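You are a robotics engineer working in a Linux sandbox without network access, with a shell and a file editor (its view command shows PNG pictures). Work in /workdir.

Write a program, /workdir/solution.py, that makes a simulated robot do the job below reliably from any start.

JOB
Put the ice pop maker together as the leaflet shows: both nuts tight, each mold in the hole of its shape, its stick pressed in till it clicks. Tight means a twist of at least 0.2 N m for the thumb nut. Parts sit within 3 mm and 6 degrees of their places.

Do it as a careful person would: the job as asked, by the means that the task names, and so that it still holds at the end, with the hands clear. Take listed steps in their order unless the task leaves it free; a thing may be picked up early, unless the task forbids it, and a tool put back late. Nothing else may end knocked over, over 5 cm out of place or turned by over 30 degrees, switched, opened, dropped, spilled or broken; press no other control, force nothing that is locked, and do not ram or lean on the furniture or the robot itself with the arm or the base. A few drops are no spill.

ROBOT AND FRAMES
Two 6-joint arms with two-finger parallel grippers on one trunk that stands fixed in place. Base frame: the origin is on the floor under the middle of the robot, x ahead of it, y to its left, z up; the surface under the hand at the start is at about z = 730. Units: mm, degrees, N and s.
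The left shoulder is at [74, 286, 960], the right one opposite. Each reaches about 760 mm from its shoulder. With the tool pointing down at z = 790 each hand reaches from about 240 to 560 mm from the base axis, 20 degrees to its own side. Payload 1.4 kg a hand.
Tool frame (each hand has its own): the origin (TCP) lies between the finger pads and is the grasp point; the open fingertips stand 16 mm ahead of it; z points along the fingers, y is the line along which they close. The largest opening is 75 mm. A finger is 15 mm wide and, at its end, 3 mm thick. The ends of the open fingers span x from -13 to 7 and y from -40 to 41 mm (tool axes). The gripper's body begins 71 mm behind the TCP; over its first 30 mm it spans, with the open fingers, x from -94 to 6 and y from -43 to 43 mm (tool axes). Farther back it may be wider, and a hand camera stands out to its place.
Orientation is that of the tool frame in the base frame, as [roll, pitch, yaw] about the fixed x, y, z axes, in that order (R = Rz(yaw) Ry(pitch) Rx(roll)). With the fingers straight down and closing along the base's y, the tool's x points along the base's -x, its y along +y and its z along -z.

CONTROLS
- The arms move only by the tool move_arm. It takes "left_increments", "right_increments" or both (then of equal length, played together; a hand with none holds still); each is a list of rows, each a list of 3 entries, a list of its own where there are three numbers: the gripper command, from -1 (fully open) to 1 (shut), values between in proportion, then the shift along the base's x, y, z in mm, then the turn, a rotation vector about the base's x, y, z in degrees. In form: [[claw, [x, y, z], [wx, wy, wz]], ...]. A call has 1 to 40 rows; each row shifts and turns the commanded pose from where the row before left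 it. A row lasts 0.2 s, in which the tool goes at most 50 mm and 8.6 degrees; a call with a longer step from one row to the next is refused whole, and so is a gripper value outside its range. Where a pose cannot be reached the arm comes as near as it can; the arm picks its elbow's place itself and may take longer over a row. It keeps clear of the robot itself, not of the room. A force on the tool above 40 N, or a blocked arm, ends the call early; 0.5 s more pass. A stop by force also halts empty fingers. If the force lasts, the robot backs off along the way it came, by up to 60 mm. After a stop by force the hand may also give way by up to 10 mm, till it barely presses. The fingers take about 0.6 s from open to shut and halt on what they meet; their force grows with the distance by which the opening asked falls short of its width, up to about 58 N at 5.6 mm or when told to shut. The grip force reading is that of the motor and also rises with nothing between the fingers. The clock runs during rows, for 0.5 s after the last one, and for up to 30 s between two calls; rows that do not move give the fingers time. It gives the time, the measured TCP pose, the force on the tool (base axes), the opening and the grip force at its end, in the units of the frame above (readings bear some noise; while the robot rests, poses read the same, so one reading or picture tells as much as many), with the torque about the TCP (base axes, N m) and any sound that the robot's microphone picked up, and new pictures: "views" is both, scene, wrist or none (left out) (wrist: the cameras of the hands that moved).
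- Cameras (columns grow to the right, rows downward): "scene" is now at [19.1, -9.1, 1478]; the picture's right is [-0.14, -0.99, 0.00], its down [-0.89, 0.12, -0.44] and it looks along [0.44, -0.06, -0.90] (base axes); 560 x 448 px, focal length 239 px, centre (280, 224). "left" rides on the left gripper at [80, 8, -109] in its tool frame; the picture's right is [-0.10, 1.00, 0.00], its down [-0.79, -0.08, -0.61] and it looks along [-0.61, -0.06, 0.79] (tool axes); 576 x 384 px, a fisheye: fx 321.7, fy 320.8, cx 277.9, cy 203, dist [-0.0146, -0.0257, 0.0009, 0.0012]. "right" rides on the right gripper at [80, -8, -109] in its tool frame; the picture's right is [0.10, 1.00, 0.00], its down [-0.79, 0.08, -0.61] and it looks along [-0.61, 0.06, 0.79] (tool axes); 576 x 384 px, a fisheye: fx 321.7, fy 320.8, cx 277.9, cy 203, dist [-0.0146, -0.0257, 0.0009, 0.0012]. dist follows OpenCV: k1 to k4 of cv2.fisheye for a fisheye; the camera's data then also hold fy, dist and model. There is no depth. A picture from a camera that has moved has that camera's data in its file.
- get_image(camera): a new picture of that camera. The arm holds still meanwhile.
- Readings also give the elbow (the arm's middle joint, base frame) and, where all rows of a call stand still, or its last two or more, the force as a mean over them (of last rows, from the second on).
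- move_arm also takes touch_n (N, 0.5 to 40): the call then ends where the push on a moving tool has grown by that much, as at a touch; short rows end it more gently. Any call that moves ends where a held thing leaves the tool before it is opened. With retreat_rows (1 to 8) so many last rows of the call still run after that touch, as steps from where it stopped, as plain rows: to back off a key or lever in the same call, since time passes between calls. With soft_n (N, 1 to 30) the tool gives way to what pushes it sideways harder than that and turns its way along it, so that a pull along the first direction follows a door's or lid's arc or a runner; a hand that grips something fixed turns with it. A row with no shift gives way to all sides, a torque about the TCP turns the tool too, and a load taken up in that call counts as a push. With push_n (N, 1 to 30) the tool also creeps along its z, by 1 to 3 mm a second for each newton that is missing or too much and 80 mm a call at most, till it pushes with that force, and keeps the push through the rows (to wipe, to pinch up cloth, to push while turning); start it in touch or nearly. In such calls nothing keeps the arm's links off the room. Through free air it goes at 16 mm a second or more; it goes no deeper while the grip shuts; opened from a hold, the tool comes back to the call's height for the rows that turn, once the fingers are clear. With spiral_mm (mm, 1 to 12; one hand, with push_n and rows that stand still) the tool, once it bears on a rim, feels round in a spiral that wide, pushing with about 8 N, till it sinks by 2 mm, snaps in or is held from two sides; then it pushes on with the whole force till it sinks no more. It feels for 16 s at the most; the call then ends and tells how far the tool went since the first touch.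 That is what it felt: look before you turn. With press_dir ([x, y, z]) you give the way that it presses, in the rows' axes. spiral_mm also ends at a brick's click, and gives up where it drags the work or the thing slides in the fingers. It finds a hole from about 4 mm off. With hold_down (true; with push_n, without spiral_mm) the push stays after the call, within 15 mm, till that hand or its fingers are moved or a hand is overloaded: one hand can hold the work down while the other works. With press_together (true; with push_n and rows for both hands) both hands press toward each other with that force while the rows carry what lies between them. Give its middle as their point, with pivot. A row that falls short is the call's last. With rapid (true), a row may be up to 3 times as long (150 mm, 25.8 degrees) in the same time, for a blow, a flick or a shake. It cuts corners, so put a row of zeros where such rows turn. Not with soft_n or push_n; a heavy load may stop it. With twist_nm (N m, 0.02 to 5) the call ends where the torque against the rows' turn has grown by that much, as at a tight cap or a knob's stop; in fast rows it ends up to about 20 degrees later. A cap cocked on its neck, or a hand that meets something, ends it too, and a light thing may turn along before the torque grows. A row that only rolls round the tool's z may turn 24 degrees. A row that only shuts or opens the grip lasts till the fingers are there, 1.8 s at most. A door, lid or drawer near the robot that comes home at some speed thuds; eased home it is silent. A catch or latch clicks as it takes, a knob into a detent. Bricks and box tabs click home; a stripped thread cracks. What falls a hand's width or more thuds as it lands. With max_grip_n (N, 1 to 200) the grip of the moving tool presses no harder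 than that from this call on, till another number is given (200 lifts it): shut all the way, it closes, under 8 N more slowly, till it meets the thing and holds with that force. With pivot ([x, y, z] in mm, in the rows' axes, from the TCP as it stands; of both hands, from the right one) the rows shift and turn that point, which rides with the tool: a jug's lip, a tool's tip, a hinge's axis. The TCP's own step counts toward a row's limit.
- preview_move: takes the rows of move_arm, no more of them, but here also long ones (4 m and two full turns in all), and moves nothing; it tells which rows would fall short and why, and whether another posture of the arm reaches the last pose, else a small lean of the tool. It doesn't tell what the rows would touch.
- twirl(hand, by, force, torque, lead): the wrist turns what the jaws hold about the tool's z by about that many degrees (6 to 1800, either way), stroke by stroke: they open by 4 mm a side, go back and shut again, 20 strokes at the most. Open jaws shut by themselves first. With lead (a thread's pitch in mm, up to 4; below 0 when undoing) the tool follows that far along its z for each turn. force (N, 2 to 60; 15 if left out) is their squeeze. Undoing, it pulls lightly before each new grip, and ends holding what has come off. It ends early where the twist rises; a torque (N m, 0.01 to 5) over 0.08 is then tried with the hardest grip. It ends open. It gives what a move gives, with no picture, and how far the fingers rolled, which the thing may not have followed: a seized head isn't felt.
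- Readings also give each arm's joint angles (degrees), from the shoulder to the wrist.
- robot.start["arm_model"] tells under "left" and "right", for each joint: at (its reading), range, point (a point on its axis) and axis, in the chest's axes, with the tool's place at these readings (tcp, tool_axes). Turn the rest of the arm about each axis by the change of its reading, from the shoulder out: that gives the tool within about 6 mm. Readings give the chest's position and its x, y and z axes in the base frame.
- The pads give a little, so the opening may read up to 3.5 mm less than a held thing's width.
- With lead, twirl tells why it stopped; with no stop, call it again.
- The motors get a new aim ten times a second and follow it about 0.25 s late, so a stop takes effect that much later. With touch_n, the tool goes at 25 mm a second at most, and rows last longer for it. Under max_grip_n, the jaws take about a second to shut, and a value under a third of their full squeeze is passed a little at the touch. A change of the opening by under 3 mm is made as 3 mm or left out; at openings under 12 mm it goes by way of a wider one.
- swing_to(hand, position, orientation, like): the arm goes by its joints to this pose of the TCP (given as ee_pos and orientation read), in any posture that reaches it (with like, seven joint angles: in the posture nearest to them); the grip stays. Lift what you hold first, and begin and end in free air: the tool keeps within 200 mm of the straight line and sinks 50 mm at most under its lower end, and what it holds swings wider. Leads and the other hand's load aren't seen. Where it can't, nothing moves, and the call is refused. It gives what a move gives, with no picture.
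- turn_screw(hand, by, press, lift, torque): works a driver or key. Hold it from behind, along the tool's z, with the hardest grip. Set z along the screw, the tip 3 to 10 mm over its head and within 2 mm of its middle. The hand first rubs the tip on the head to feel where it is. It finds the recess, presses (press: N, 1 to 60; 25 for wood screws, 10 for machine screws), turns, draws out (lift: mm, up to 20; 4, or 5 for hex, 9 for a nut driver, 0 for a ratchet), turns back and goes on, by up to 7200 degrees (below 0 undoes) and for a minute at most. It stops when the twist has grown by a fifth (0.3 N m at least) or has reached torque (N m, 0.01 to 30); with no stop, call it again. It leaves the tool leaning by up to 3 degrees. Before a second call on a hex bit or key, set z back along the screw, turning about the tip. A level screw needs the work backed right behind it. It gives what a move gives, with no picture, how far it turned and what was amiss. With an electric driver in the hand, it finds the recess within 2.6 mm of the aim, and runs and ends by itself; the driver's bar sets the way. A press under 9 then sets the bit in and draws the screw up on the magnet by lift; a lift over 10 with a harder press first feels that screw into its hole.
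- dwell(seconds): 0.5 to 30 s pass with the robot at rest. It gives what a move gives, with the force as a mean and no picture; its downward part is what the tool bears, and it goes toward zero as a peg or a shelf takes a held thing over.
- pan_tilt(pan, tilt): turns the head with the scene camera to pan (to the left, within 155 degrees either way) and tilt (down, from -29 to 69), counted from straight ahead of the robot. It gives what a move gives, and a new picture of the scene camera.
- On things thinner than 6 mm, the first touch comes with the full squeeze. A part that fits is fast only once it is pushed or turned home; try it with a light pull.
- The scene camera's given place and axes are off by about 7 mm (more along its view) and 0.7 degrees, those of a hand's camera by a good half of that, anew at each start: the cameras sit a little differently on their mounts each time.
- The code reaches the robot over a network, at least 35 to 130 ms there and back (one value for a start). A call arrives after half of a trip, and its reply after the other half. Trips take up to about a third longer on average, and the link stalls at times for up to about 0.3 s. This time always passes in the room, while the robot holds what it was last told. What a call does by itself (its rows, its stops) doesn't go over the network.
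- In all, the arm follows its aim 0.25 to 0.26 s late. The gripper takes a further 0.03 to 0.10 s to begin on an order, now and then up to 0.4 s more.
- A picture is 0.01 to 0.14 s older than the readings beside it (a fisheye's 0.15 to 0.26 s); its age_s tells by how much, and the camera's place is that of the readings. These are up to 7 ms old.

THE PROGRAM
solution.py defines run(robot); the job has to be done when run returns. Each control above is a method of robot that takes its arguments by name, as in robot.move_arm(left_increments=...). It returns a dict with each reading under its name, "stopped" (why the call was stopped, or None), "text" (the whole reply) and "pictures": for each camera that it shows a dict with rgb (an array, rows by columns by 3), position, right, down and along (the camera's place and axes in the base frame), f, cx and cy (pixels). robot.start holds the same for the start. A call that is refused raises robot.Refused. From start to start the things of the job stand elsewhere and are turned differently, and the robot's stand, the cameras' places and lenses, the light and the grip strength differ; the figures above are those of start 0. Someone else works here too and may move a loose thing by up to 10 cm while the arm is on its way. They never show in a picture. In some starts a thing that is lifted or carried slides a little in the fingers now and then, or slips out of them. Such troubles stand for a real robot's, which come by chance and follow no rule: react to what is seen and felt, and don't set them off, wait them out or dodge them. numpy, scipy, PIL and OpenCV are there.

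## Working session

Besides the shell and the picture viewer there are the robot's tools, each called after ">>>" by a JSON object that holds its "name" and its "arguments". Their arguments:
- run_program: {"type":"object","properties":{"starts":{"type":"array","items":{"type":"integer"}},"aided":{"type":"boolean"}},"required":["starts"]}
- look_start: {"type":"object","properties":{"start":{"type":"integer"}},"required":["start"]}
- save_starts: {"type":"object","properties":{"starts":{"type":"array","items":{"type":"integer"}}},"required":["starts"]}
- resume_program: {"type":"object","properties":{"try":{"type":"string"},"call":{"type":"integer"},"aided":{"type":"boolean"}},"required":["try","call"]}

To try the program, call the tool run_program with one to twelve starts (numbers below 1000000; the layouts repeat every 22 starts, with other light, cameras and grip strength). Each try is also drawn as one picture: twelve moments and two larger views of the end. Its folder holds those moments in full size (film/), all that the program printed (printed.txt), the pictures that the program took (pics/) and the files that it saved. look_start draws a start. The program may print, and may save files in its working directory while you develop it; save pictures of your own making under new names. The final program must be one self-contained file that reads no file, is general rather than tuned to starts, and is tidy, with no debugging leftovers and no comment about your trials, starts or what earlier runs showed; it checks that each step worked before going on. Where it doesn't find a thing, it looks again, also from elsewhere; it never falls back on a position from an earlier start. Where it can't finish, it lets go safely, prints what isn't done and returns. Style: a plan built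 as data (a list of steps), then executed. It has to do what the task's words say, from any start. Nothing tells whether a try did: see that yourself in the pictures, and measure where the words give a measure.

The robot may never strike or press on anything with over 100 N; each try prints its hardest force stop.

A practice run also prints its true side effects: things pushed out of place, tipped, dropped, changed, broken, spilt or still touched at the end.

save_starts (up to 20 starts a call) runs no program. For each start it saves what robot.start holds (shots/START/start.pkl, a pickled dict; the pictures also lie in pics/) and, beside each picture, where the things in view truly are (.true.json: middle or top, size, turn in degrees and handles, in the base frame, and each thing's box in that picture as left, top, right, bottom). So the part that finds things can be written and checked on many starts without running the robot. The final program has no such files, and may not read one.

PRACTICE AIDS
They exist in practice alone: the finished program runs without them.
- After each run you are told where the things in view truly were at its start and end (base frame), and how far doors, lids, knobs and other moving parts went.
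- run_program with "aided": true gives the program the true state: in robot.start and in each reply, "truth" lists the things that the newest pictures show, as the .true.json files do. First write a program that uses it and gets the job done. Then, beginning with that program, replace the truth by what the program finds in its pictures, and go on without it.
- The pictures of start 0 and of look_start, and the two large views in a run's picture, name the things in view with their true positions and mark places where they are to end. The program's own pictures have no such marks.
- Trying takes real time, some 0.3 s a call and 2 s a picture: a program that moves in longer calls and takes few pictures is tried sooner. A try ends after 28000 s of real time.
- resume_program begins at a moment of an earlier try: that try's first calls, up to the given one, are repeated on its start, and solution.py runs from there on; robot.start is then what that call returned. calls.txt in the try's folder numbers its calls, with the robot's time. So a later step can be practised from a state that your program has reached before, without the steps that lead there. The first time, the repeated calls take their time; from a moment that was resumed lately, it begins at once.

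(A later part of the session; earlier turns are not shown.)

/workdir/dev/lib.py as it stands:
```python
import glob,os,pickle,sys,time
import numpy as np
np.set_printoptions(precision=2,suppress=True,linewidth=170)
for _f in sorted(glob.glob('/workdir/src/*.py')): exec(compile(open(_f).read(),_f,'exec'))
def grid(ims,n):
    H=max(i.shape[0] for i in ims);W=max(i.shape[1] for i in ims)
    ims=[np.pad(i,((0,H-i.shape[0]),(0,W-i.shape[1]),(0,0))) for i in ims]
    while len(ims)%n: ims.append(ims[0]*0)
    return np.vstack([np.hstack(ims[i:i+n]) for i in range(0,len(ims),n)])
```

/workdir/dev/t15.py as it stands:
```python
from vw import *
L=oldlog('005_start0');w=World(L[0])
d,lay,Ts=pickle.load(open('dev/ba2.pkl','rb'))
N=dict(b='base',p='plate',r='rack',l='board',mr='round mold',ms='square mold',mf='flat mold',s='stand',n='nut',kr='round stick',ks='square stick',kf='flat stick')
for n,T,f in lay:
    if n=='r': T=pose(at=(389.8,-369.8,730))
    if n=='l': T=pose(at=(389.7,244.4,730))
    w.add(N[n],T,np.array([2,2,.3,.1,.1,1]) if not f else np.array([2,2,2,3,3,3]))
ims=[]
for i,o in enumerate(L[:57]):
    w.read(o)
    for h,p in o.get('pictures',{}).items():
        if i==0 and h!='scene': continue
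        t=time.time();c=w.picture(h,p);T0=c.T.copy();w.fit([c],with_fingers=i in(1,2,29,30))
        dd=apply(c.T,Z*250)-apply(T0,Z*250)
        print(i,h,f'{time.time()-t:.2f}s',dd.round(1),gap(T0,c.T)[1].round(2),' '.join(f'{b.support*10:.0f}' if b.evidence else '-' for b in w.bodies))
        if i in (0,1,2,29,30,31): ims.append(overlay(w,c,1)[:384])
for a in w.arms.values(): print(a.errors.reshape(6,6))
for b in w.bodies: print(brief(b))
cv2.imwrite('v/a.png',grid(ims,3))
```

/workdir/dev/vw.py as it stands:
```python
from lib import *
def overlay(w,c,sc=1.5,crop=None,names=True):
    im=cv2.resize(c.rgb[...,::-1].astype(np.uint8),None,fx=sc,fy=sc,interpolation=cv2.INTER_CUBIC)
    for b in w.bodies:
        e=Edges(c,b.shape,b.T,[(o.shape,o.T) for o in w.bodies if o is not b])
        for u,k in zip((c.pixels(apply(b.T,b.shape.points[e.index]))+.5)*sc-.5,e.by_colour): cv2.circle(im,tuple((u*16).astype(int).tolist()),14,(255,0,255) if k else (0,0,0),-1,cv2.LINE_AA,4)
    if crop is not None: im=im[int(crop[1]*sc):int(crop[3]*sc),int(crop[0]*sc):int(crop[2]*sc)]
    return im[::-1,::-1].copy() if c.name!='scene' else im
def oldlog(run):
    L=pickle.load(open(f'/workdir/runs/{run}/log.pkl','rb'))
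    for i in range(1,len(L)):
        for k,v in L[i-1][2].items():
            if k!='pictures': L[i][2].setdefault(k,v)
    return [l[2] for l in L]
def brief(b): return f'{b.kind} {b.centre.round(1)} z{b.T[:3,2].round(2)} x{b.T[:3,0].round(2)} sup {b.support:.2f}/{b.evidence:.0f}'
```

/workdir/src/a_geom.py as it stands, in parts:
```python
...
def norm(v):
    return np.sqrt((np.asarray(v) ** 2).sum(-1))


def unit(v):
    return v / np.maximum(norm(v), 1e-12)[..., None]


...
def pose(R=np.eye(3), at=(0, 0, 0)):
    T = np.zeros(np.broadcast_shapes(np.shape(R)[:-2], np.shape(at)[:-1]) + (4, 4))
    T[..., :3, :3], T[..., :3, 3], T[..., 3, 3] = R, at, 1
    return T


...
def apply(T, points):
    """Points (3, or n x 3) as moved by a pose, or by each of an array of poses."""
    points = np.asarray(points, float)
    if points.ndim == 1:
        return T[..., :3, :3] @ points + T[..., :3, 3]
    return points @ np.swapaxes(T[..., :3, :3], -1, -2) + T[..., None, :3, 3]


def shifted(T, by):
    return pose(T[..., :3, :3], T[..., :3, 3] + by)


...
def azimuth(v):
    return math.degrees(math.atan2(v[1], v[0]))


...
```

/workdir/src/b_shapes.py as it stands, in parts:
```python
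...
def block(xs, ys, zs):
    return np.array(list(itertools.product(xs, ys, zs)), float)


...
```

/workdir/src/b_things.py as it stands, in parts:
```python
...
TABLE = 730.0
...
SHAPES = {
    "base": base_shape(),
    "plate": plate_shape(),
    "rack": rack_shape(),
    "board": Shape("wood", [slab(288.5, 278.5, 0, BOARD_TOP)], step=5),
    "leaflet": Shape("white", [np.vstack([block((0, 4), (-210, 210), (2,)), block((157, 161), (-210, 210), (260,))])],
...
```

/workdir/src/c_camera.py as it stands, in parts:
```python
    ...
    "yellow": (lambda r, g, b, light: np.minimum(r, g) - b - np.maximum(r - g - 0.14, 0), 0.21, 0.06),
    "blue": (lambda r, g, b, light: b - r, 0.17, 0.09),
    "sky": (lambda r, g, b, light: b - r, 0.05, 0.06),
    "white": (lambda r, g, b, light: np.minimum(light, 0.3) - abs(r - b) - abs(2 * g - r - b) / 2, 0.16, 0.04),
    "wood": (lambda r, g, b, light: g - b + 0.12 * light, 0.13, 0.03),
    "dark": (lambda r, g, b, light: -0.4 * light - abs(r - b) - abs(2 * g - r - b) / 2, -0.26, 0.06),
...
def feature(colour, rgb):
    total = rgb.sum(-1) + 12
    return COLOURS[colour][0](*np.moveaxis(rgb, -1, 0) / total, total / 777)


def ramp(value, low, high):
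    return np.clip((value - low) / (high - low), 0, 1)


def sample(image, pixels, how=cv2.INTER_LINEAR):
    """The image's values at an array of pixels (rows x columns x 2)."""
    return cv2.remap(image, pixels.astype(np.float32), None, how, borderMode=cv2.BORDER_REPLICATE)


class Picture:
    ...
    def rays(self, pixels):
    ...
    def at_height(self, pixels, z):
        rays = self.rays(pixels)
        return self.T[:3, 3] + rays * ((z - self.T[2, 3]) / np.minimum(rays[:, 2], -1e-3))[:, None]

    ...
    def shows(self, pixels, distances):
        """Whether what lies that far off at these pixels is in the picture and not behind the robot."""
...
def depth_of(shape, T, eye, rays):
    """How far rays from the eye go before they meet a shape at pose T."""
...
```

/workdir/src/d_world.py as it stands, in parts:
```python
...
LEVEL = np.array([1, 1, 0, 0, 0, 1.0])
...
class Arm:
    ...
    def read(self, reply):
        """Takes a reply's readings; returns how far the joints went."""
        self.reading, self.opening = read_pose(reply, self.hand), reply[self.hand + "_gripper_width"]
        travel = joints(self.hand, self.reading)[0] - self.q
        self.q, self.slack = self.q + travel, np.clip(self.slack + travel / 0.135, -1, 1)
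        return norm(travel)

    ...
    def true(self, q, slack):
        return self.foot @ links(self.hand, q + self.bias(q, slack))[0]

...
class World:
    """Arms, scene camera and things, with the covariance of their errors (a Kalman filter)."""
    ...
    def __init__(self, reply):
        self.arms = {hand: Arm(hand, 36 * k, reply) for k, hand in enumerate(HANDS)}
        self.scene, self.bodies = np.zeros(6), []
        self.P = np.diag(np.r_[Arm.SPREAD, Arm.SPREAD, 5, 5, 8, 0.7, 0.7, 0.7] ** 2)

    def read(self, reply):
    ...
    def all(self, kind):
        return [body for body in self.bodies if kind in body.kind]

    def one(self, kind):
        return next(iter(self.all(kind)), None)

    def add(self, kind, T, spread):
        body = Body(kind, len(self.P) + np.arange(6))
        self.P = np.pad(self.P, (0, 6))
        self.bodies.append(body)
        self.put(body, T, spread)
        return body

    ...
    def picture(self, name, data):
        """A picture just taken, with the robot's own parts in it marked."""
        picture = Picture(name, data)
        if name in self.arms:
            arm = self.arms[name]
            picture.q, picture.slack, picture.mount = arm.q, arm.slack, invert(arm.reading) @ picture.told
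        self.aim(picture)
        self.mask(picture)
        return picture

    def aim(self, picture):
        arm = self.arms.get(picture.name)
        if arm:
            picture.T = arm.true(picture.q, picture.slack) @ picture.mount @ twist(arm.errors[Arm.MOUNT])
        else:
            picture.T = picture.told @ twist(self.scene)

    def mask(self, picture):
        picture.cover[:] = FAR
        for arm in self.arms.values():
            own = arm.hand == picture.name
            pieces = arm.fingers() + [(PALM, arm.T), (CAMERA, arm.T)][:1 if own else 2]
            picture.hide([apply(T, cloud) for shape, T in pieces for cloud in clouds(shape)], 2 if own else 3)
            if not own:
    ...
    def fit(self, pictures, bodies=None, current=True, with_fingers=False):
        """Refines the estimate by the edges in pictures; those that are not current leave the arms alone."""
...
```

```bash
cd /workdir
cat > src/e_find.py <<'E'
# ------------------------------------------------------------------ finding things

CHANCE = np.random.default_rng(0)
VIVID = ("red", "green", "yellow", "blue")
LEANS = {"stick": (0, 0, 101, 106, 106, 118), "mold": (0, 0, 0, 83, 180), "stand": (0, 0, 90), "nut": (0, 0, 25, 90)}


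def family(kind):
    return kind.split()[-1]


def spun(T, changes, about):
    """Poses that are shifted and turned in the base's axes, each about a point of its own frame."""
    R = Rotation.from_rotvec(changes[:, 3:], degrees=True).as_matrix() @ T[..., :3, :3]
    return pose(R, apply(T, about) + changes[:, :3] - R @ about)


class Sheet:
    """A picture, and what the known things explain of it."""

    def __init__(self, picture):
        self.picture = picture
        height, width = picture.cover.shape
        pixels = np.mgrid[0:width:2, 0:height:2].T.reshape(-1, 2) + 0.5
        self.rays, self.size = picture.rays(pixels), (width, height)
        self.depth, self.owner = np.full(len(pixels), FAR), np.full(len(pixels), "", object)
        self.open = picture.shows(np.mgrid[0:width, 0:height].T, 0)
        smooth = cv2.GaussianBlur(picture.rgb, (0, 0), 0.7)
        self.looks = {colour: ramp(feature(colour, smooth) - least, -0.025, 0.025).astype(np.float32)
                      for colour, (_, least, _) in COLOURS.items()}
        self.looks["sky"] *= 1 - self.looks["blue"]
        self.looks["wood"] *= 1 - self.looks["yellow"]

    def whole(self, coarse):
        coarse = coarse.reshape(self.size[1] // 2, -1).astype(np.float32)
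        return cv2.resize(coarse, self.size, interpolation=cv2.INTER_NEAREST)

    def paint(self, shape, T):
        depth = depth_of(shape, T, self.picture.T[:3, 3], self.rays)
        self.owner[depth < self.depth] = shape.colour
        self.depth = np.minimum(self.depth, depth)

    def tune(self, colour, hiding):
        """Rates each pixel for a thing of that colour: +1 if it calls for one, -1 if it rules one out."""
        unexplained = {each: self.looks[each] * (1 - cv2.dilate(self.whole(self.owner == each), np.ones((5, 5))))
                       for each in (colour, *hiding)}
        other = np.max([unexplained[each] * (each != colour) for each in unexplained], 0)
        self.rating = (unexplained[colour] - (1 - self.looks[colour]) * (1 - other)) * self.open
        self.layers = np.dstack([self.rating, np.minimum(self.whole(self.depth) + 5, self.picture.cover)])

    def rate(self, points):
        """The rating at points (rows x columns x 3), zero where they are hidden."""
        layers = sample(self.layers, self.picture.pixels(points).clip(-9, 999))
        return layers[..., 0] * (layers[..., 1] > norm(points - self.picture.T[:3, 3].astype(points.dtype)))


class Finder:
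    """Looks in pictures for poses at which a thing covers the pixels of its colour that nothing else explains."""

    def __init__(self, world, pictures, without=()):
        self.world, self.pictures = world, pictures
        self.sheets = [Sheet(picture) for picture in pictures]
        for body in world.bodies:
            if body not in without:
                self.paint(body)

    def paint(self, body):
        for sheet in self.sheets:
            sheet.paint(body.shape, body.T)

    def tune(self, kind):
        colour = SHAPES[kind].colour
        for sheet in self.sheets:
            sheet.tune(colour, VIVID + ("white",) * (colour == "wood"))

    def score(self, shape, poses, count=120):
        """For each pose, the area that speaks for it less that against it, and all of the area that speaks."""
        skin, normals, area = shape.skin(count)
        poses = poses.astype(np.float32)
        points = skin.astype(np.float32) @ poses[:, :3, :3].transpose(0, 2, 1) + poses[:, None, :3, 3]
        centres = apply(poses, shape.centre)
        total, speaking = np.zeros((2, len(poses)))
        for sheet in self.sheets:
            to_eye = sheet.picture.T[:3, 3] - centres
            i = np.flatnonzero(unit(to_eye) @ sheet.picture.T[:3, 2] < -0.4)
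            if len(i):
                facing = ((unit(to_eye[i])[:, None] @ poses[i, :3, :3])[:, 0] @ normals.T).clip(0)
                rating = sheet.rate(points[i]) * facing
                weight = area * np.minimum(sheet.picture.focal[0] / norm(to_eye[i]), 1) ** 2
                total[i] += weight * rating.sum(1)
                speaking[i] += weight * abs(rating).sum(1)
        sunk = np.maximum(TABLE - 3 - points[..., 2].min(1), 0)
        return total - sunk * speaking / 20, speaking

    def climb(self, shape, poses, spread, count=120, tumble=True):
        """The best pose near any of the given ones, by random steps that grow finer."""
        scores = self.score(shape, poses, count)[0]
        for kept, tries, rounds, scale in ((300, 1, 7, 1.0), (80, 3, 8, 0.6), (16, 12, 8, 0.3), (3, 50, 6, 0.15)):
            best = np.argsort(-scores)[:kept]
            poses, scores = poses[best], scores[best]
            for _ in range(rounds):
                trial = np.repeat(poses, tries, 0)
                steps = CHANCE.normal(size=(len(trial), 6)) * spread * scale * CHANCE.uniform(0.2, 1, (len(trial), 1))
                trial = spun(trial, steps, shape.centre)
                if tumble:
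                    rolls = CHANCE.uniform(0, 180, len(trial)) * (CHANCE.random(len(trial)) < 0.3)
                    trial = trial @ pose(rot(Z, rolls))
                rated = self.score(shape, trial, count)[0].reshape(-1, tries)
                pick = rated.argmax(1) + tries * np.arange(len(poses))
                better = rated.max(1) > scores
                poses[better], scores[better] = trial[pick[better]], rated.max(1)[better]
        T = poses[scores.argmax()]
        total, speaking = self.score(shape, T[None], count)
        return T, total[0], total[0] / max(speaking[0], 1)

    def level(self, kind, around, reach, turns=15):
        """A thing that lies level, within reach of the given pose."""
        self.tune(kind)
        changes = CHANCE.uniform(-1, 1, (1500, 6)) * np.r_[np.broadcast_to(reach, 2), 0, 0, 0, turns]
        shape = SHAPES[kind]
        return self.climb(shape, spun(around, changes, shape.centre), LEVEL * (20, 20, 0, 0, 0, 4), 300, False)

    def loose(self, kind, low, high):
        """A part in any pose within a box."""
        self.tune(kind)
        shape, spots = SHAPES[kind], []
        for sheet in self.sheets:
            pixels = np.argwhere(sheet.rating > 0.6)[:, ::-1]
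            if len(pixels):
                pixels = pixels[CHANCE.integers(len(pixels), size=4000)]
                spots.append(sheet.picture.at_height(pixels, CHANCE.uniform(low[2], high[2], len(pixels))))
        spots = np.vstack([np.zeros((0, 3)), *spots])
        spots = spots[((spots > low) & (spots < high)).all(1)][:30000]
        if len(spots) < 10:
            return None, 0.0, 0.0
        votes = np.array([sheet.rate(spots[None])[0] for sheet in self.sheets])
        votes = np.minimum(votes.clip(0).sum(0), 3) + 1.5 * votes.clip(None, 0).sum(0)
        odds = np.exp(3 * (votes - votes.max()))
        count = 4000
        spots = spots[CHANCE.choice(len(spots), count, p=odds / odds.sum())]
        leans = CHANCE.choice(LEANS[family(kind)], count)
        R = rot(Z, CHANCE.uniform(0, 360, count)) @ rot(Y, leans) @ rot(Z, 90 * CHANCE.integers(2, size=count))
        skin = shape.skin(120)[0][CHANCE.integers(120, size=count)]
        poses = pose(R, spots - (R @ skin[..., None])[..., 0])
        return self.climb(shape, poses, np.array([8, 8, 8, 10, 10, 18.0]))
E
cat > dev/t16.py <<'E'
from vw import *
import json
def furniture(w,c):
    f=Finder(w,[c])
    def get(kind,around,reach,turns=12):
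        t=time.time();T,sc,sh=f.level(kind,around,reach,turns);b=w.add(kind,T,np.array([6,6,.3,.05,.05,2]));f.paint(b);return b,sh
    b,s0=get('base',pose(rot(Z,90),(450,0,730)),(220,300))
    r,s1=get('rack',pose(at=b.T[:3,3]+(-50,-300,0)),130)
    l,s2=get('board',pose(at=b.T[:3,3]+(-50,300,0)),130)
    p,s3=get('plate',shifted(l.T,20*Z),130)
    e,s4=get('leaflet',pose(at=(r.T[:3,3]+l.T[:3,3])/2+(190,0,0)),40,5)
    w.fit([c],w.bodies)
    return s0,s1,s2,s3,s4
if __name__=='__main__':
  ims=[]
  for s in map(int,sys.argv[1:]):
    o=pickle.load(open(f'shots/{s}/start.pkl','rb'));w=World(o);c=w.picture('scene',o['pictures']['scene']);t=time.time();sh=furniture(w,c)
    tr={t['name']:t for t in json.load(open(f'shots/{s}/pics/000_scene.true.json'))['things']}
    b=w.one('base').T[:2,3];print(s,f'{time.time()-t:.1f}s',np.round(sh,2),'base err',(b-tr['freezer base']['centre'][:2]).round(),[ (x.kind[0],(x.T[:2,3]-b).round().tolist(),round(azimuth(x.T[:3,0])),round(x.support,1)) for x in w.bodies[1:]])
    ims.append(overlay(w,c,1)[60:360])
  cv2.imwrite('v/a.png',grid(ims,3))
E
python3 dev/t16.py 0 1 2 3 4 5 6 7 8 16 17 20 | sed 's/np.float64//g'
```

```text
0 1.4s [1.   0.96 0.93 0.99 0.99] base err [4. 9.] [('r', [-54.0, -303.0], 1, (0.7)), ('b', [-49.0, 313.0], -1, (0.9)), ('p', [-47.0, 378.0], -1, (0.9)), ('l', [140.0, 4.0], -1, (0.7))]
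1 1.1s [1.   0.94 0.91 1.   0.98] base err [7. 2.] [('r', [-152.0, -313.0], 3, (0.5)), ('b', [-120.0, 306.0], 2, (0.8)), ('p', [-64.0, 375.0], 2, (1.0)), ('l', [152.0, 8.0], 4, (0.8))]
2 1.1s [0.98 0.95 0.88 0.98 0.98] base err [4. 3.] [('r', [-108.0, -307.0], 1, (0.7)), ('b', [-50.0, 211.0], -23, (0.2)), ('p', [-56.0, 376.0], 0, (0.9)), ('l', [147.0, 10.0], 1, (0.7))]
3 1.2s [0.96 0.97 0.88 0.97 0.98] base err [ 3. -9.] [('r', [-31.0, -309.0], -1, (0.8)), ('b', [8.0, 226.0], -26, (0.2)), ('p', [-19.0, 371.0], -1, (0.9)), ('l', [170.0, -1.0], -1, (0.7))]
4 1.2s [1.   0.97 0.98 0.99 0.99] base err [ 13. -10.] [('r', [-109.0, -392.0], 1, (0.5)), ('b', [-63.0, 308.0], 1, (0.9)), ('p', [-63.0, 375.0], 1, (0.9)), ('l', [156.0, 7.0], 6, (0.7))]
5 1.2s [0.98 0.97 0.87 1.   1.  ] base err [ 4. -1.] [('r', [-105.0, -308.0], 0, (0.6)), ('b', [-57.0, 309.0], 1, (0.9)), ('p', [-56.0, 375.0], 0, (0.9)), ('l', [253.0, 61.0], -6, (0.1))]
6 1.2s [0.98 0.95 0.88 0.98 1.  ] base err [-2. 13.] [('r', [-27.0, -312.0], 1, (0.7)), ('b', [-38.0, 304.0], 1, (0.9)), ('p', [-38.0, 370.0], 1, (0.9)), ('l', [153.0, -84.0], 0, (0.4))]
7 1.2s [1.   0.99 0.99 0.98 0.96] base err [ 3. -1.] [('r', [-89.0, -309.0], -1, (0.6)), ('b', [-27.0, 305.0], 0, (0.8)), ('p', [-26.0, 372.0], 0, (0.9)), ('l', [156.0, 25.0], -1, (0.9))]
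8 1.2s [0.77 0.99 0.98 0.78 0.96] base err [ 0. -8.] [('r', [-189.0, -243.0], -22, (0.3)), ('b', [-106.0, 190.0], -19, (0.2)), ('p', [-53.0, 375.0], 0, (0.8)), ('l', [131.0, 2.0], 0, (0.9))]
16 1.2s [0.96 0.91 0.92 0.97 0.94] base err [-3. -6.] [('r', [-208.0, -369.0], -7, (0.3)), ('b', [-54.0, 310.0], 0, (0.9)), ('p', [-53.0, 376.0], 0, (1.0)), ('l', [144.0, 10.0], 0, (0.8))]
17 1.2s [0.99 0.95 0.99 0.96 1.  ] base err [21.  1.] [('r', [-122.0, -307.0], 1, (0.7)), ('b', [-110.0, 309.0], 1, (0.9)), ('p', [-58.0, 375.0], 1, (0.9)), ('l', [171.0, -78.0], 8, (0.3))]
20 1.1s [1.   0.95 0.97 0.98 0.95] base err [ 9. -1.] [('r', [-111.0, -271.0], 0, (0.4)), ('b', [-61.0, 328.0], 9, (0.4)), ('p', [-55.0, 380.0], 0, (0.9)), ('l', [153.0, -56.0], 0, (0.7))]
```

View /workdir/v/a.png

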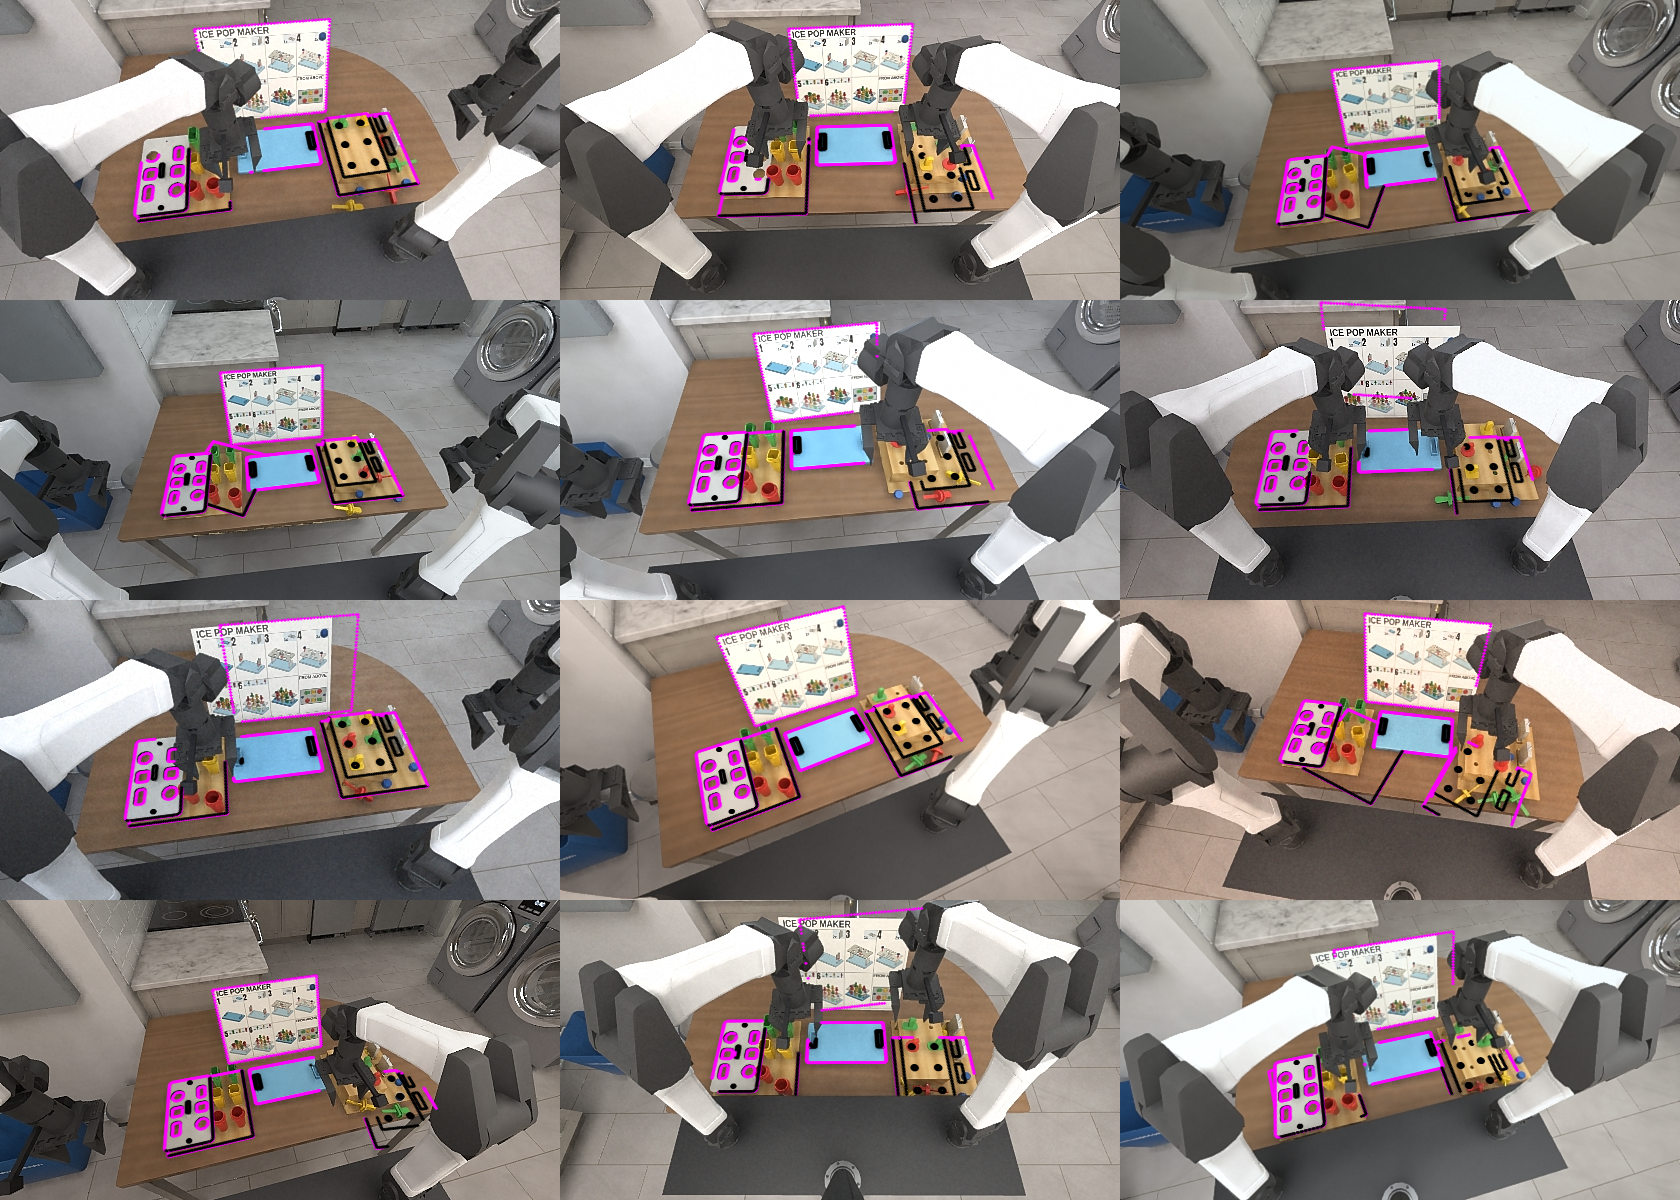

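```bash
cd /workdir; cat > dev/t17.py <<'E'
from vw import *
import json
rows=[]
for s in range(24):
    o=pickle.load(open(f'shots/{s}/start.pkl','rb'));w=World(o);c=w.picture('scene',o['pictures']['scene'])
    tr={t['name']:t for t in json.load(open(f'shots/{s}/pics/000_scene.true.json'))['things']}
    if 'mold plate' not in tr: continue
    p=np.array(tr['mold plate']['centre']);d=p-(390,310,761)
    def col(P,cc=c):
        P=np.array(P,float);u=cc.pixels(P);k=cc.shows(u,norm(P-cc.T[:3,3]))
        return np.median(sample(cc.rgb,u[None])[0][k],0) if k.sum()>3 else np.full(3,np.nan)
    g=lambda xs,ys,z: block(np.linspace(*xs,8),np.linspace(*ys,8),(z,))
    plate=col(g((270,510),(245,375),755)+d);plat=col(g((60,140),(-200,200),875));table=col(g((260,330),(-190,60),730)+d);roof=col(g((290,490),(-380,-255),801)+d);base=col(g((400,460),(-150,20),752)+d)
    H=[]
    for h in HANDS:
        im=o['pictures'][h]['rgb'][340:380,230:330].reshape(-1,3).astype(float);H.append(np.median(im,0))
    ch=lambda v:(v/v.sum()*3).round(2)
    n=lambda v:(v/plat*plat.mean())
    print(s,'plat',ch(plat),round(plat.mean()),'plate',ch(n(plate)),np.round(plate.mean()),'table',ch(n(table)),np.round(table.mean()),'roof',ch(n(roof)),np.round(roof.mean()),'base',ch(n(base)),'grip',ch(H[0]),round(H[0].mean()),ch(H[1]),round(H[1].mean()))
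E
python3 dev/t17.py | sed 's/  */ /g'
```

```text
0 plat [0.99 0.99 1.02] 74 plate [1.04 1.02 0.94] 191.0 table [1.27 0.99 0.74] 112.0 roof [1.29 1.06 0.65] 172.0 base [0.73 1.06 1.21] grip [0.99 0.99 1.01] 61 [1.02 1. 0.98] 84
1 plat [1.02 0.99 0.98] 69 plate [1.01 1.02 0.97] 210.0 table [1.25 0.99 0.76] 119.0 roof [1.3 1.07 0.64] 163.0 base [0.71 1.05 1.24] grip [1.01 1. 1. ] 67 [1.04 1. 0.96] 71
2 plat [0.99 1. 1.01] 57 plate [1.03 1.01 0.96] 173.0 table [1.27 0.99 0.74] 105.0 roof [1.3 1.04 0.66] 152.0 base [0.73 1.05 1.22] grip [0.99 1.02 0.99] 35 [1.04 1.01 0.95] 59
3 plat [0.97 0.99 1.04] 67 plate [1.01 1.02 0.97] 176.0 table [1.25 1. 0.75] 107.0 roof [1.27 1.05 0.68] 153.0 base [0.71 1.07 1.22] grip [1.02 0.99 0.99] 38 [0.99 0.99 1.01] 58
4 plat [0.97 1. 1.03] 80 plate [1.02 1.01 0.97] 218.0 table [1.26 0.99 0.75] 126.0 roof [nan nan nan] nan base [0.72 1.07 1.21] grip [1.02 1. 0.98] 61 [0.99 1. 1. ] 81
5 plat [0.99 0.99 1.03] 59 plate [1.03 1.01 0.96] 166.0 table [1.27 0.99 0.74] 95.0 roof [1.29 1.04 0.66] 156.0 base [0.72 1.06 1.23] grip [1.05 0.99 0.96] 62 [1.03 0.98 0.99] 60
6 plat [0.93 0.99 1.09] 59 plate [1.06 1.01 0.93] 185.0 table [1.3 0.98 0.71] 103.0 roof [1.32 1.07 0.61] 144.0 base [0.75 1.07 1.18] grip [0.9 1. 1.1] 52 [0.97 1.01 1.02] 61
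7 plat [1.03 0.99 0.98] 68 plate [1.03 1.02 0.96] 205.0 table [1.25 0.99 0.75] 122.0 roof [1.28 1.04 0.67] 176.0 base [0.75 1.07 1.19] grip [1. 0.95 1.05] 57 [1.02 1. 0.98] 72
8 plat [1.09 0.99 0.92] 74 plate [1.03 1.01 0.96] 191.0 table [1.26 0.99 0.75] 118.0 roof [1.29 1.03 0.68] 169.0 base [0.71 1.05 1.24] grip [1.11 1.01 0.89] 41 [1.06 1. 0.93] 72
9 plat [1.01 1.01 0.97] 56 plate [1.02 0.99 0.99] 160.0 table [1.25 0.97 0.77] 98.0 roof [1.3 1.04 0.66] 122.0 base [0.71 1.04 1.26] grip [0.95 1. 1.05] 41 [0.97 1.01 1.02] 62
10 plat [0.98 0.99 1.03] 76 plate [1.05 1.03 0.92] 184.0 table [1.26 1. 0.75] 115.0 roof [1.28 1.05 0.66] 169.0 base [0.74 1.08 1.19] grip [1. 1. 1.] 63 [1. 1. 1.] 76
11 plat [1.02 0.98 1. ] 69 plate [1.02 1.02 0.97] 190.0 table [1.27 0.99 0.74] 113.0 roof [1.3 1.05 0.64] 150.0 base [0.72 1.06 1.21] grip [0.99 0.99 1.03] 49 [1.03 0.99 0.98] 58
12 plat [1. 0.99 1. ] 59 plate [1.07 1.01 0.92] 168.0 table [1.26 0.99 0.76] 105.0 roof [1.29 1.05 0.67] 157.0 base [0.74 1.05 1.21] grip [1. 1. 1.] 66 [1.04 0.99 0.97] 62
13 plat [1. 1. 1.] 56 plate [1.02 1.01 0.96] 159.0 table [1.26 0.99 0.75] 93.0 roof [1.26 1.03 0.7 ] 139.0 base [0.7 1.06 1.24] grip [1.04 1.01 0.95] 37 [1.02 1.01 0.97] 58
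14 plat [1. 1.01 0.99] 61 plate [1.04 1. 0.96] 185.0 table [1.3 0.97 0.73] 101.0 roof [1.3 1.03 0.67] 157.0 base [0.73 1.04 1.22] grip [1.08 0.99 0.94] 57 [1.06 1.01 0.93] 52
15 plat [1.1 0.98 0.92] 77 plate [1.02 1.02 0.96] 188.0 table [1.24 1. 0.76] 119.0 roof [1.3 1.07 0.63] 176.0 base [0.71 1.06 1.23] grip [1.05 1.01 0.94] 57 [1.08 1.01 0.91] 66
16 plat [1.04 0.99 0.97] 60 plate [1.01 1.02 0.97] 164.0 table [1.27 0.99 0.74] 92.0 roof [nan nan nan] nan base [0.7 1.06 1.24] grip [1.1 0.96 0.94] 49 [1.06 0.99 0.95] 47
17 plat [1. 1. 1.] 73 plate [1.03 1.02 0.96] 180.0 table [1.25 0.99 0.76] 94.0 roof [1.28 1.04 0.68] 158.0 base [0.72 1.05 1.23] grip [1.01 1.01 0.99] 50 [1.02 1.02 0.97] 60
18 plat [0.99 0.98 1.03] 57 plate [1.02 1.02 0.96] 166.0 table [1.27 1. 0.74] 88.0 roof [1.29 1.07 0.64] 126.0 base [0.7 1.07 1.23] grip [1.03 0.99 0.98] 60 [1.08 1. 0.92] 70
19 plat [1. 0.98 1.01] 67 plate [1.03 1.02 0.95] 183.0 table [1.26 1. 0.74] 120.0 roof [1.27 1.06 0.67] 174.0 base [0.73 1.07 1.19] grip [1. 1. 1.] 45 [1.01 1. 0.99] 67
20 plat [0.99 1. 1.01] 77 plate [1.04 1.02 0.95] 192.0 table [1.26 0.99 0.75] 106.0 roof [1.25 1.05 0.7 ] 184.0 base [0.73 1.05 1.22] grip [1.07 0.99 0.94] 63 [1.05 1. 0.95] 74
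21 plat [1.08 0.98 0.93] 61 plate [1.02 1.02 0.96] 166.0 table [1.28 0.99 0.73] 96.0 roof [1.32 1.06 0.62] 146.0 base [0.71 1.06 1.23] grip [1.06 0.99 0.95] 88 [1.08 0.99 0.93] 68
22 plat [0.91 0.99 1.11] 64 plate [1.04 1.02 0.94] 178.0 table [1.28 0.99 0.74] 97.0 roof [1.26 1.05 0.69] 163.0 base [0.73 1.07 1.2 ] grip [0.99 0.98 1.03] 76 [0.98 0.98 1.04] 68
23 plat [0.97 0.97 1.06] 61 plate [1.04 1.02 0.94] 166.0 table [1.28 0.99 0.73] 101.0 roof [1.31 1.08 0.61] 136.0 base [0.73 1.07 1.19] grip [1.01 0.98 1.01] 63 [0.99 1. 1.01] 215
```

```bash
cd /workdir; python3 - <<'E'
s=open('src/c_camera.py').read()
s=s.replace('''(lambda r, g, b, light: g - b + 0.12 * light, 0.13, 0.03)''','''(lambda r, g, b, light: g - b - 0.3 * (r - g) + 0.06 * light, 0.108, 0.03)''')
s=s.replace('''(lambda r, g, b, light: b - r, 0.05, 0.06)''','''(lambda r, g, b, light: b - r, 0.07, 0.06)''').replace('''(lambda r, g, b, light: b - r, 0.17, 0.09)''','''(lambda r, g, b, light: b - r, 0.23, 0.09)''')
open('src/c_camera.py','w').write(s)
s=open('src/d_world.py').read()
s=s.replace('''        self.aim(picture)
        self.mask(picture)
        return picture
''','''        self.aim(picture)
        self.mask(picture)
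        self.balance(picture)
        return picture

    def balance(self, picture):
        """Takes a camera's colour cast out, going by the robot's own grey parts."""
        if picture.name in self.arms:
            patch = block((7,), np.linspace(8, 13, 5), np.linspace(-50, -28, 12))
            fingers = zip(self.arms[picture.name].fingers(), (1, -1))
            grey = np.vstack([apply(T, patch * (1, side, 1)) for (_, T), side in fingers])
        else:
            grey = block(np.linspace(60, 140, 8), np.linspace(-200, 200, 30), (870,))
        colours = sample(picture.rgb, picture.pixels(grey)[None])[0]
        self.casts[picture.name].append(np.median(colours / (colours.mean(1, keepdims=True) + 1e-3), 0))
        picture.rgb /= np.median(self.casts[picture.name], 0).clip(0.85, 1.15).astype(np.float32)
''')
s=s.replace('''        self.scene, self.bodies = np.zeros(6), []
''','''        self.scene, self.bodies = np.zeros(6), []
        self.casts = {name: [] for name in ("scene", *HANDS)}
''')
open('src/d_world.py','w').write(s)
s=open('dev/vw.py').read().replace("c.rgb[...,::-1].astype","c.rgb[...,::-1].clip(0,255).astype");open('dev/vw.py','w').write(s)
E
python3 dev/t16.py $(seq 0 23) | sed 's/np.float64//g;s/\.0\([],]\)/\1/g'
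cat > dev/t18.py <<'E'
from t16 import *
L=oldlog(sys.argv[1]);w=World(L[0]);w.read(L[3]);c=w.picture('scene',L[3]['pictures']['scene']);print(furniture(w,c))
pics=[];use=eval(sys.argv[2])
for i,o in enumerate(L[:57]):
    w.read(o)
    for h,p in o.get('pictures',{}).items():
        if h=='scene' or i not in use: continue
        c=w.picture(h,p);w.fit([c],with_fingers=True);pics.append(c)
for c in pics: w.aim(c)
t0=time.time();f=Finder(w,pics);print('finder',time.time()-t0)
for kind in sorted(PARTS,key=lambda k:'mold' not in k):
  for n in range(2):
    t=time.time();T,sc,sh=f.loose(kind,np.array([120,-700,730]),np.array([750,600,870]))
    if T is None: print(kind,'none');continue
    b=w.add(kind,T,np.array([3,3,3,5,5,5]));w.fit(pics,[b],current=False);f.paint(b)
    print(f'{time.time()-t:.1f}s {sc:.0f} {sh:.2f}',brief(b),gap(T,b.T)[1].round())
cv2.imwrite('v/a.png',grid([overlay(w,c,1) for c in pics[:12]],3))
E
python3 dev/t18.py 005_start21 "[5,6,8,17,18,32,33,35,38,42,45,50]"
```

```text
0 1.4s [1.   0.95 0.6  0.98 0.98] base err [ 7. -2.] [('r', [-57, -304], -1, (0.8)), ('b', [-47, 311], -1, (0.9)), ('p', [-45, 378], -1, (0.9)), ('l', [141, 3], -1, (0.7))]
1 1.2s [1.   0.74 0.68 1.   0.98] base err [7. 3.] [('r', [-57, -306], -1, (0.7)), ('b', [-49, 310], -1, (0.9)), ('p', [-47, 378], -1, (1.0)), ('l', [153, 2], 1, (0.7))]
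2 1.1s [0.95 0.77 0.75 0.99 0.98] base err [1. 2.] [('r', [-53, -304], 1, (0.6)), ('b', [-54, 309], 0, (0.9)), ('p', [-53, 376], 0, (0.9)), ('l', [146, 9], 0, (0.7))]
3 1.2s [0.93 0.82 0.82 0.97 0.97] base err [14. -5.] [('r', [-24, -309], 1, (0.8)), ('b', [-27, 303], 0, (0.8)), ('p', [-27, 370], 0, (0.9)), ('l', [170, 2], 1, (0.7))]
4 1.2s [0.99 0.64 0.88 0.98 0.98] base err [ 7. -7.] [('r', [-57, -306], -1, (0.8)), ('b', [-51, 310], -1, (0.8)), ('p', [-49, 377], 0, (0.9)), ('l', [151, 3], 3, (0.8))]
5 1.1s [0.96 0.93 0.52 1.   1.  ] base err [ 5. -0.] [('r', [-104, -309], 0, (0.6)), ('b', [-58, 309], 1, (0.8)), ('p', [-59, 374], 1, (0.9)), ('l', [266, -3], 1, (0.2))]
6 1.1s [0.99 0.94 0.57 0.99 0.98] base err [4. 5.] [('r', [-32, -312], 0, (0.7)), ('b', [-33, 305], 0, (0.9)), ('p', [-32, 371], 0, (0.9)), ('l', [155, -9], 0, (0.6))]
7 1.1s [1.   0.92 0.82 0.99 0.97] base err [ 0. -2.] [('r', [-31, -309], 0, (0.7)), ('b', [-25, 305], -1, (0.8)), ('p', [-23, 372], -1, (0.9)), ('l', [156, 24], -1, (0.8))]
8 1.0s [0.85 0.8  0.74 0.9  0.97] base err [-4. -7.] [('r', [-114, -302], -1, (0.6)), ('b', [-48, 310], -1, (0.9)), ('p', [-46, 375], -1, (0.8)), ('l', [131, 0], -1, (0.6))]
9 1.1s [0.99 0.78 0.51 0.97 0.97] base err [21. -2.] [('r', [-53, -304], 0, (0.8)), ('b', [-54, 310], 1, (0.9)), ('p', [-55, 375], 0, (0.9)), ('l', [147, 24], -3, (0.8))]
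10 1.1s [0.94 0.96 0.66 0.99 0.91] base err [2. 5.] [('r', [-52, -305], 0, (0.7)), ('b', [-53, 310], 0, (0.9)), ('p', [-52, 376], 0, (0.9)), ('l', [183, -33], -13, (0.0))]
11 1.1s [0.93 0.86 0.77 0.94 0.98] base err [-4.  7.] [('r', [-59, -303], -1, (0.8)), ('b', [-46, 311], -1, (0.9)), ('p', [-43, 377], -1, (0.8)), ('l', [136, 12], -1, (0.8))]
12 1.0s [0.97 0.94 0.74 0.99 1.  ] base err [3. 8.] [('r', [-105, -306], 0, (0.7)), ('b', [-54, 309], 0, (0.9)), ('p', [-54, 375], 0, (0.9)), ('l', [213, 61], -20, (0.1))]
13 1.1s [0.9  0.56 0.75 0.98 0.97] base err [-16.   8.] [('r', [-96, -314], -13, (0.4)), ('b', [-52, 312], -1, (0.9)), ('p', [-50, 380], 0, (0.9)), ('l', [129, -1], -1, (0.7))]
14 1.1s [0.94 0.88 0.7  1.   0.99] base err [11. -7.] [('r', [-59, -303], -1, (0.8)), ('b', [-47, 311], -1, (0.9)), ('p', [-46, 377], -1, (0.9)), ('l', [140, 11], 1, (0.7))]
15 1.0s [1.   0.9  0.68 1.   0.99] base err [18.  7.] [('r', [-48, -306], 1, (0.7)), ('b', [-58, 261], 1, (0.7)), ('p', [-60, 376], 1, (0.9)), ('l', [151, 12], 0, (0.5))]
16 1.1s [0.96 0.67 0.85 0.98 0.94] base err [-1. -8.] [('r', [-88, -331], -15, (0.6)), ('b', [-52, 310], -1, (0.9)), ('p', [-50, 377], -1, (1.0)), ('l', [144, 9], -1, (0.8))]
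17 1.2s [0.99 0.8  0.64 0.97 1.  ] base err [ 8. -4.] [('r', [-106, -304], -1, (0.6)), ('b', [-47, 311], -1, (0.4)), ('p', [-49, 377], -1, (0.9)), ('l', [219, -65], 8, (0.2))]
18 1.1s [0.94 0.71 0.96 0.97 0.96] base err [9. 6.] [('r', [-53, -308], 0, (0.7)), ('b', [-56, 310], 0, (0.9)), ('p', [-55, 376], 0, (0.9)), ('l', [147, 80], -1, (0.8))]
19 1.1s [0.99 0.85 0.8  0.98 0.97] base err [-1. 17.] [('r', [-51, -306], 0, (0.8)), ('b', [-56, 310], 1, (0.9)), ('p', [-55, 376], 1, (0.9)), ('l', [145, 18], 0, (0.8))]
20 1.2s [0.95 0.9  0.7  0.98 0.94] base err [4. 0.] [('r', [-79, -291], 12, (0.4)), ('b', [-49, 315], 1, (0.9)), ('p', [-49, 380], -1, (0.9)), ('l', [150, -56], -1, (0.7))]
21 1.1s [0.96 0.87 0.87 1.   0.96] base err [  9. -14.] [('r', [-63, -307], -1, (0.8)), ('b', [-54, 311], 0, (0.9)), ('p', [-53, 376], 0, (0.9)), ('l', [149, -47], 2, (0.6))]
22 1.1s [0.92 0.79 0.58 0.99 1.  ] base err [-5. 11.] [('r', [-51, -304], 1, (0.7)), ('b', [-51, 308], 0, (0.9)), ('p', [-50, 376], 0, (0.9)), ('l', [252, -15], 7, (0.1))]
23 1.1s [0.99 0.71 0.86 1.   0.97] base err [3. 6.] [('r', [-55, -304], 0, (0.8)), ('b', [-49, 310], -1, (0.9)), ('p', [-48, 376], 0, (0.9)), ('l', [151, 2], 2, (0.6))]
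(np.float64(0.975376842474687), np.float64(0.951869077484486), np.float64(0.9316201783947262), np.float64(0.9933291899957365), np.float64(0.9728589545858558))
finder 0.9661147594451904
1.0s 11268 0.95 round mold [332.7  57.7 781.5] z[ 0. -0.  1.] x[-0.78  0.63  0.  ] sup 0.75/536 [-1. -0. -1.]
0.9s 6919 0.71 round mold [302.8 134.7 788.1] z[ 0.07 -0.03 -1.  ] x[-0.34  0.94 -0.06] sup 0.28/307 [ 0.  0. -0.]
1.0s 14030 0.81 square mold [393.7 109.4 814.9] z[-0.    0.99 -0.12] x[-0.4  -0.11 -0.91] sup 0.36/539 [-9.  7.  5.]
1.4s 6240 0.69 square mold [ 452.9 -422.4  774.4] z[0.37 0.16 0.92] x[-0.12 -0.97  0.21] sup 0.34/427 [ 6. 16.  4.]
1.0s 15662 0.97 flat mold [446.2   0.5 787.6] z[ 0.93  0.09 -0.36] x[-0.21  0.92 -0.32] sup 0.10/337 [ 0. -0. -0.]
1.2s 14898 0.96 flat mold [ 441.8 -219.7  760.6] z[0.67 0.72 0.19] x[-0.73  0.68 -0.04] sup 0.15/377 [-0.  0.  0.]
1.5s 19042 1.00 stand [ 178.  -527.4  769.8] z[ 0.39  0.74 -0.55] x[-0.05 -0.57 -0.82] sup 0.08/570 [-0. -0.  0.]
1.5s 16546 1.00 stand [ 236.3 -547.9  871.5] z[-0.95  0.15 -0.27] x[ 0.04 -0.81 -0.59] sup 0.02/363 [-0. -0. -0.]
1.5s 1932 0.73 nut [ 283.2 -510.2  746.2] z[ 0.04 -0.04  1.  ] x[ 0.21 -0.98 -0.05] sup 0.73/162 [20.  4. -2.]
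1.4s 861 0.90 nut [ 463.8 -245.2  753.6] z[ 0.01 -0.33  0.94] x[-1.    0.07  0.04] sup 0.20/78 [ 0. -0.  0.]
1.6s 6605 0.85 round stick [ 388.6 -341.5  799. ] z[-0.  0.  1.] x[-0.11  0.99 -0.  ] sup 0.76/368 [ 3. -1. -8.]
1.7s 4332 0.73 round stick [ 251.8 -438.2  761.4] z[-0.72  0.5  -0.48] x[-0.01 -0.7  -0.71] sup 0.70/329 [ 1. -5.  2.]
1.3s 7135 0.87 square stick [ 313.5 -340.7  799.2] z[-0.01  0.    1.  ] x[-0.01 -1.    0.  ] sup 0.82/436 [ 1. -0. -4.]
0.9s 2327 0.85 square stick [391.4 141.6 778.6] z[ 0.25 -0.26  0.93] x[-0.92 -0.36  0.15] sup 0.34/237 [10. 11.  3.]
1.1s 7796 0.95 flat stick [475.9 141.6 820.3] z[ 0.73 -0.02 -0.68] x[-0.67 -0.25 -0.7 ] sup 0.35/224 [-14.  -4.   8.]
1.1s 7401 1.00 flat stick [ 450.4 -121.1  768.6] z[0.45 0.89 0.06] x[-0.89  0.45 -0.09] sup 0.01/370 [0. 0. 0.]
```

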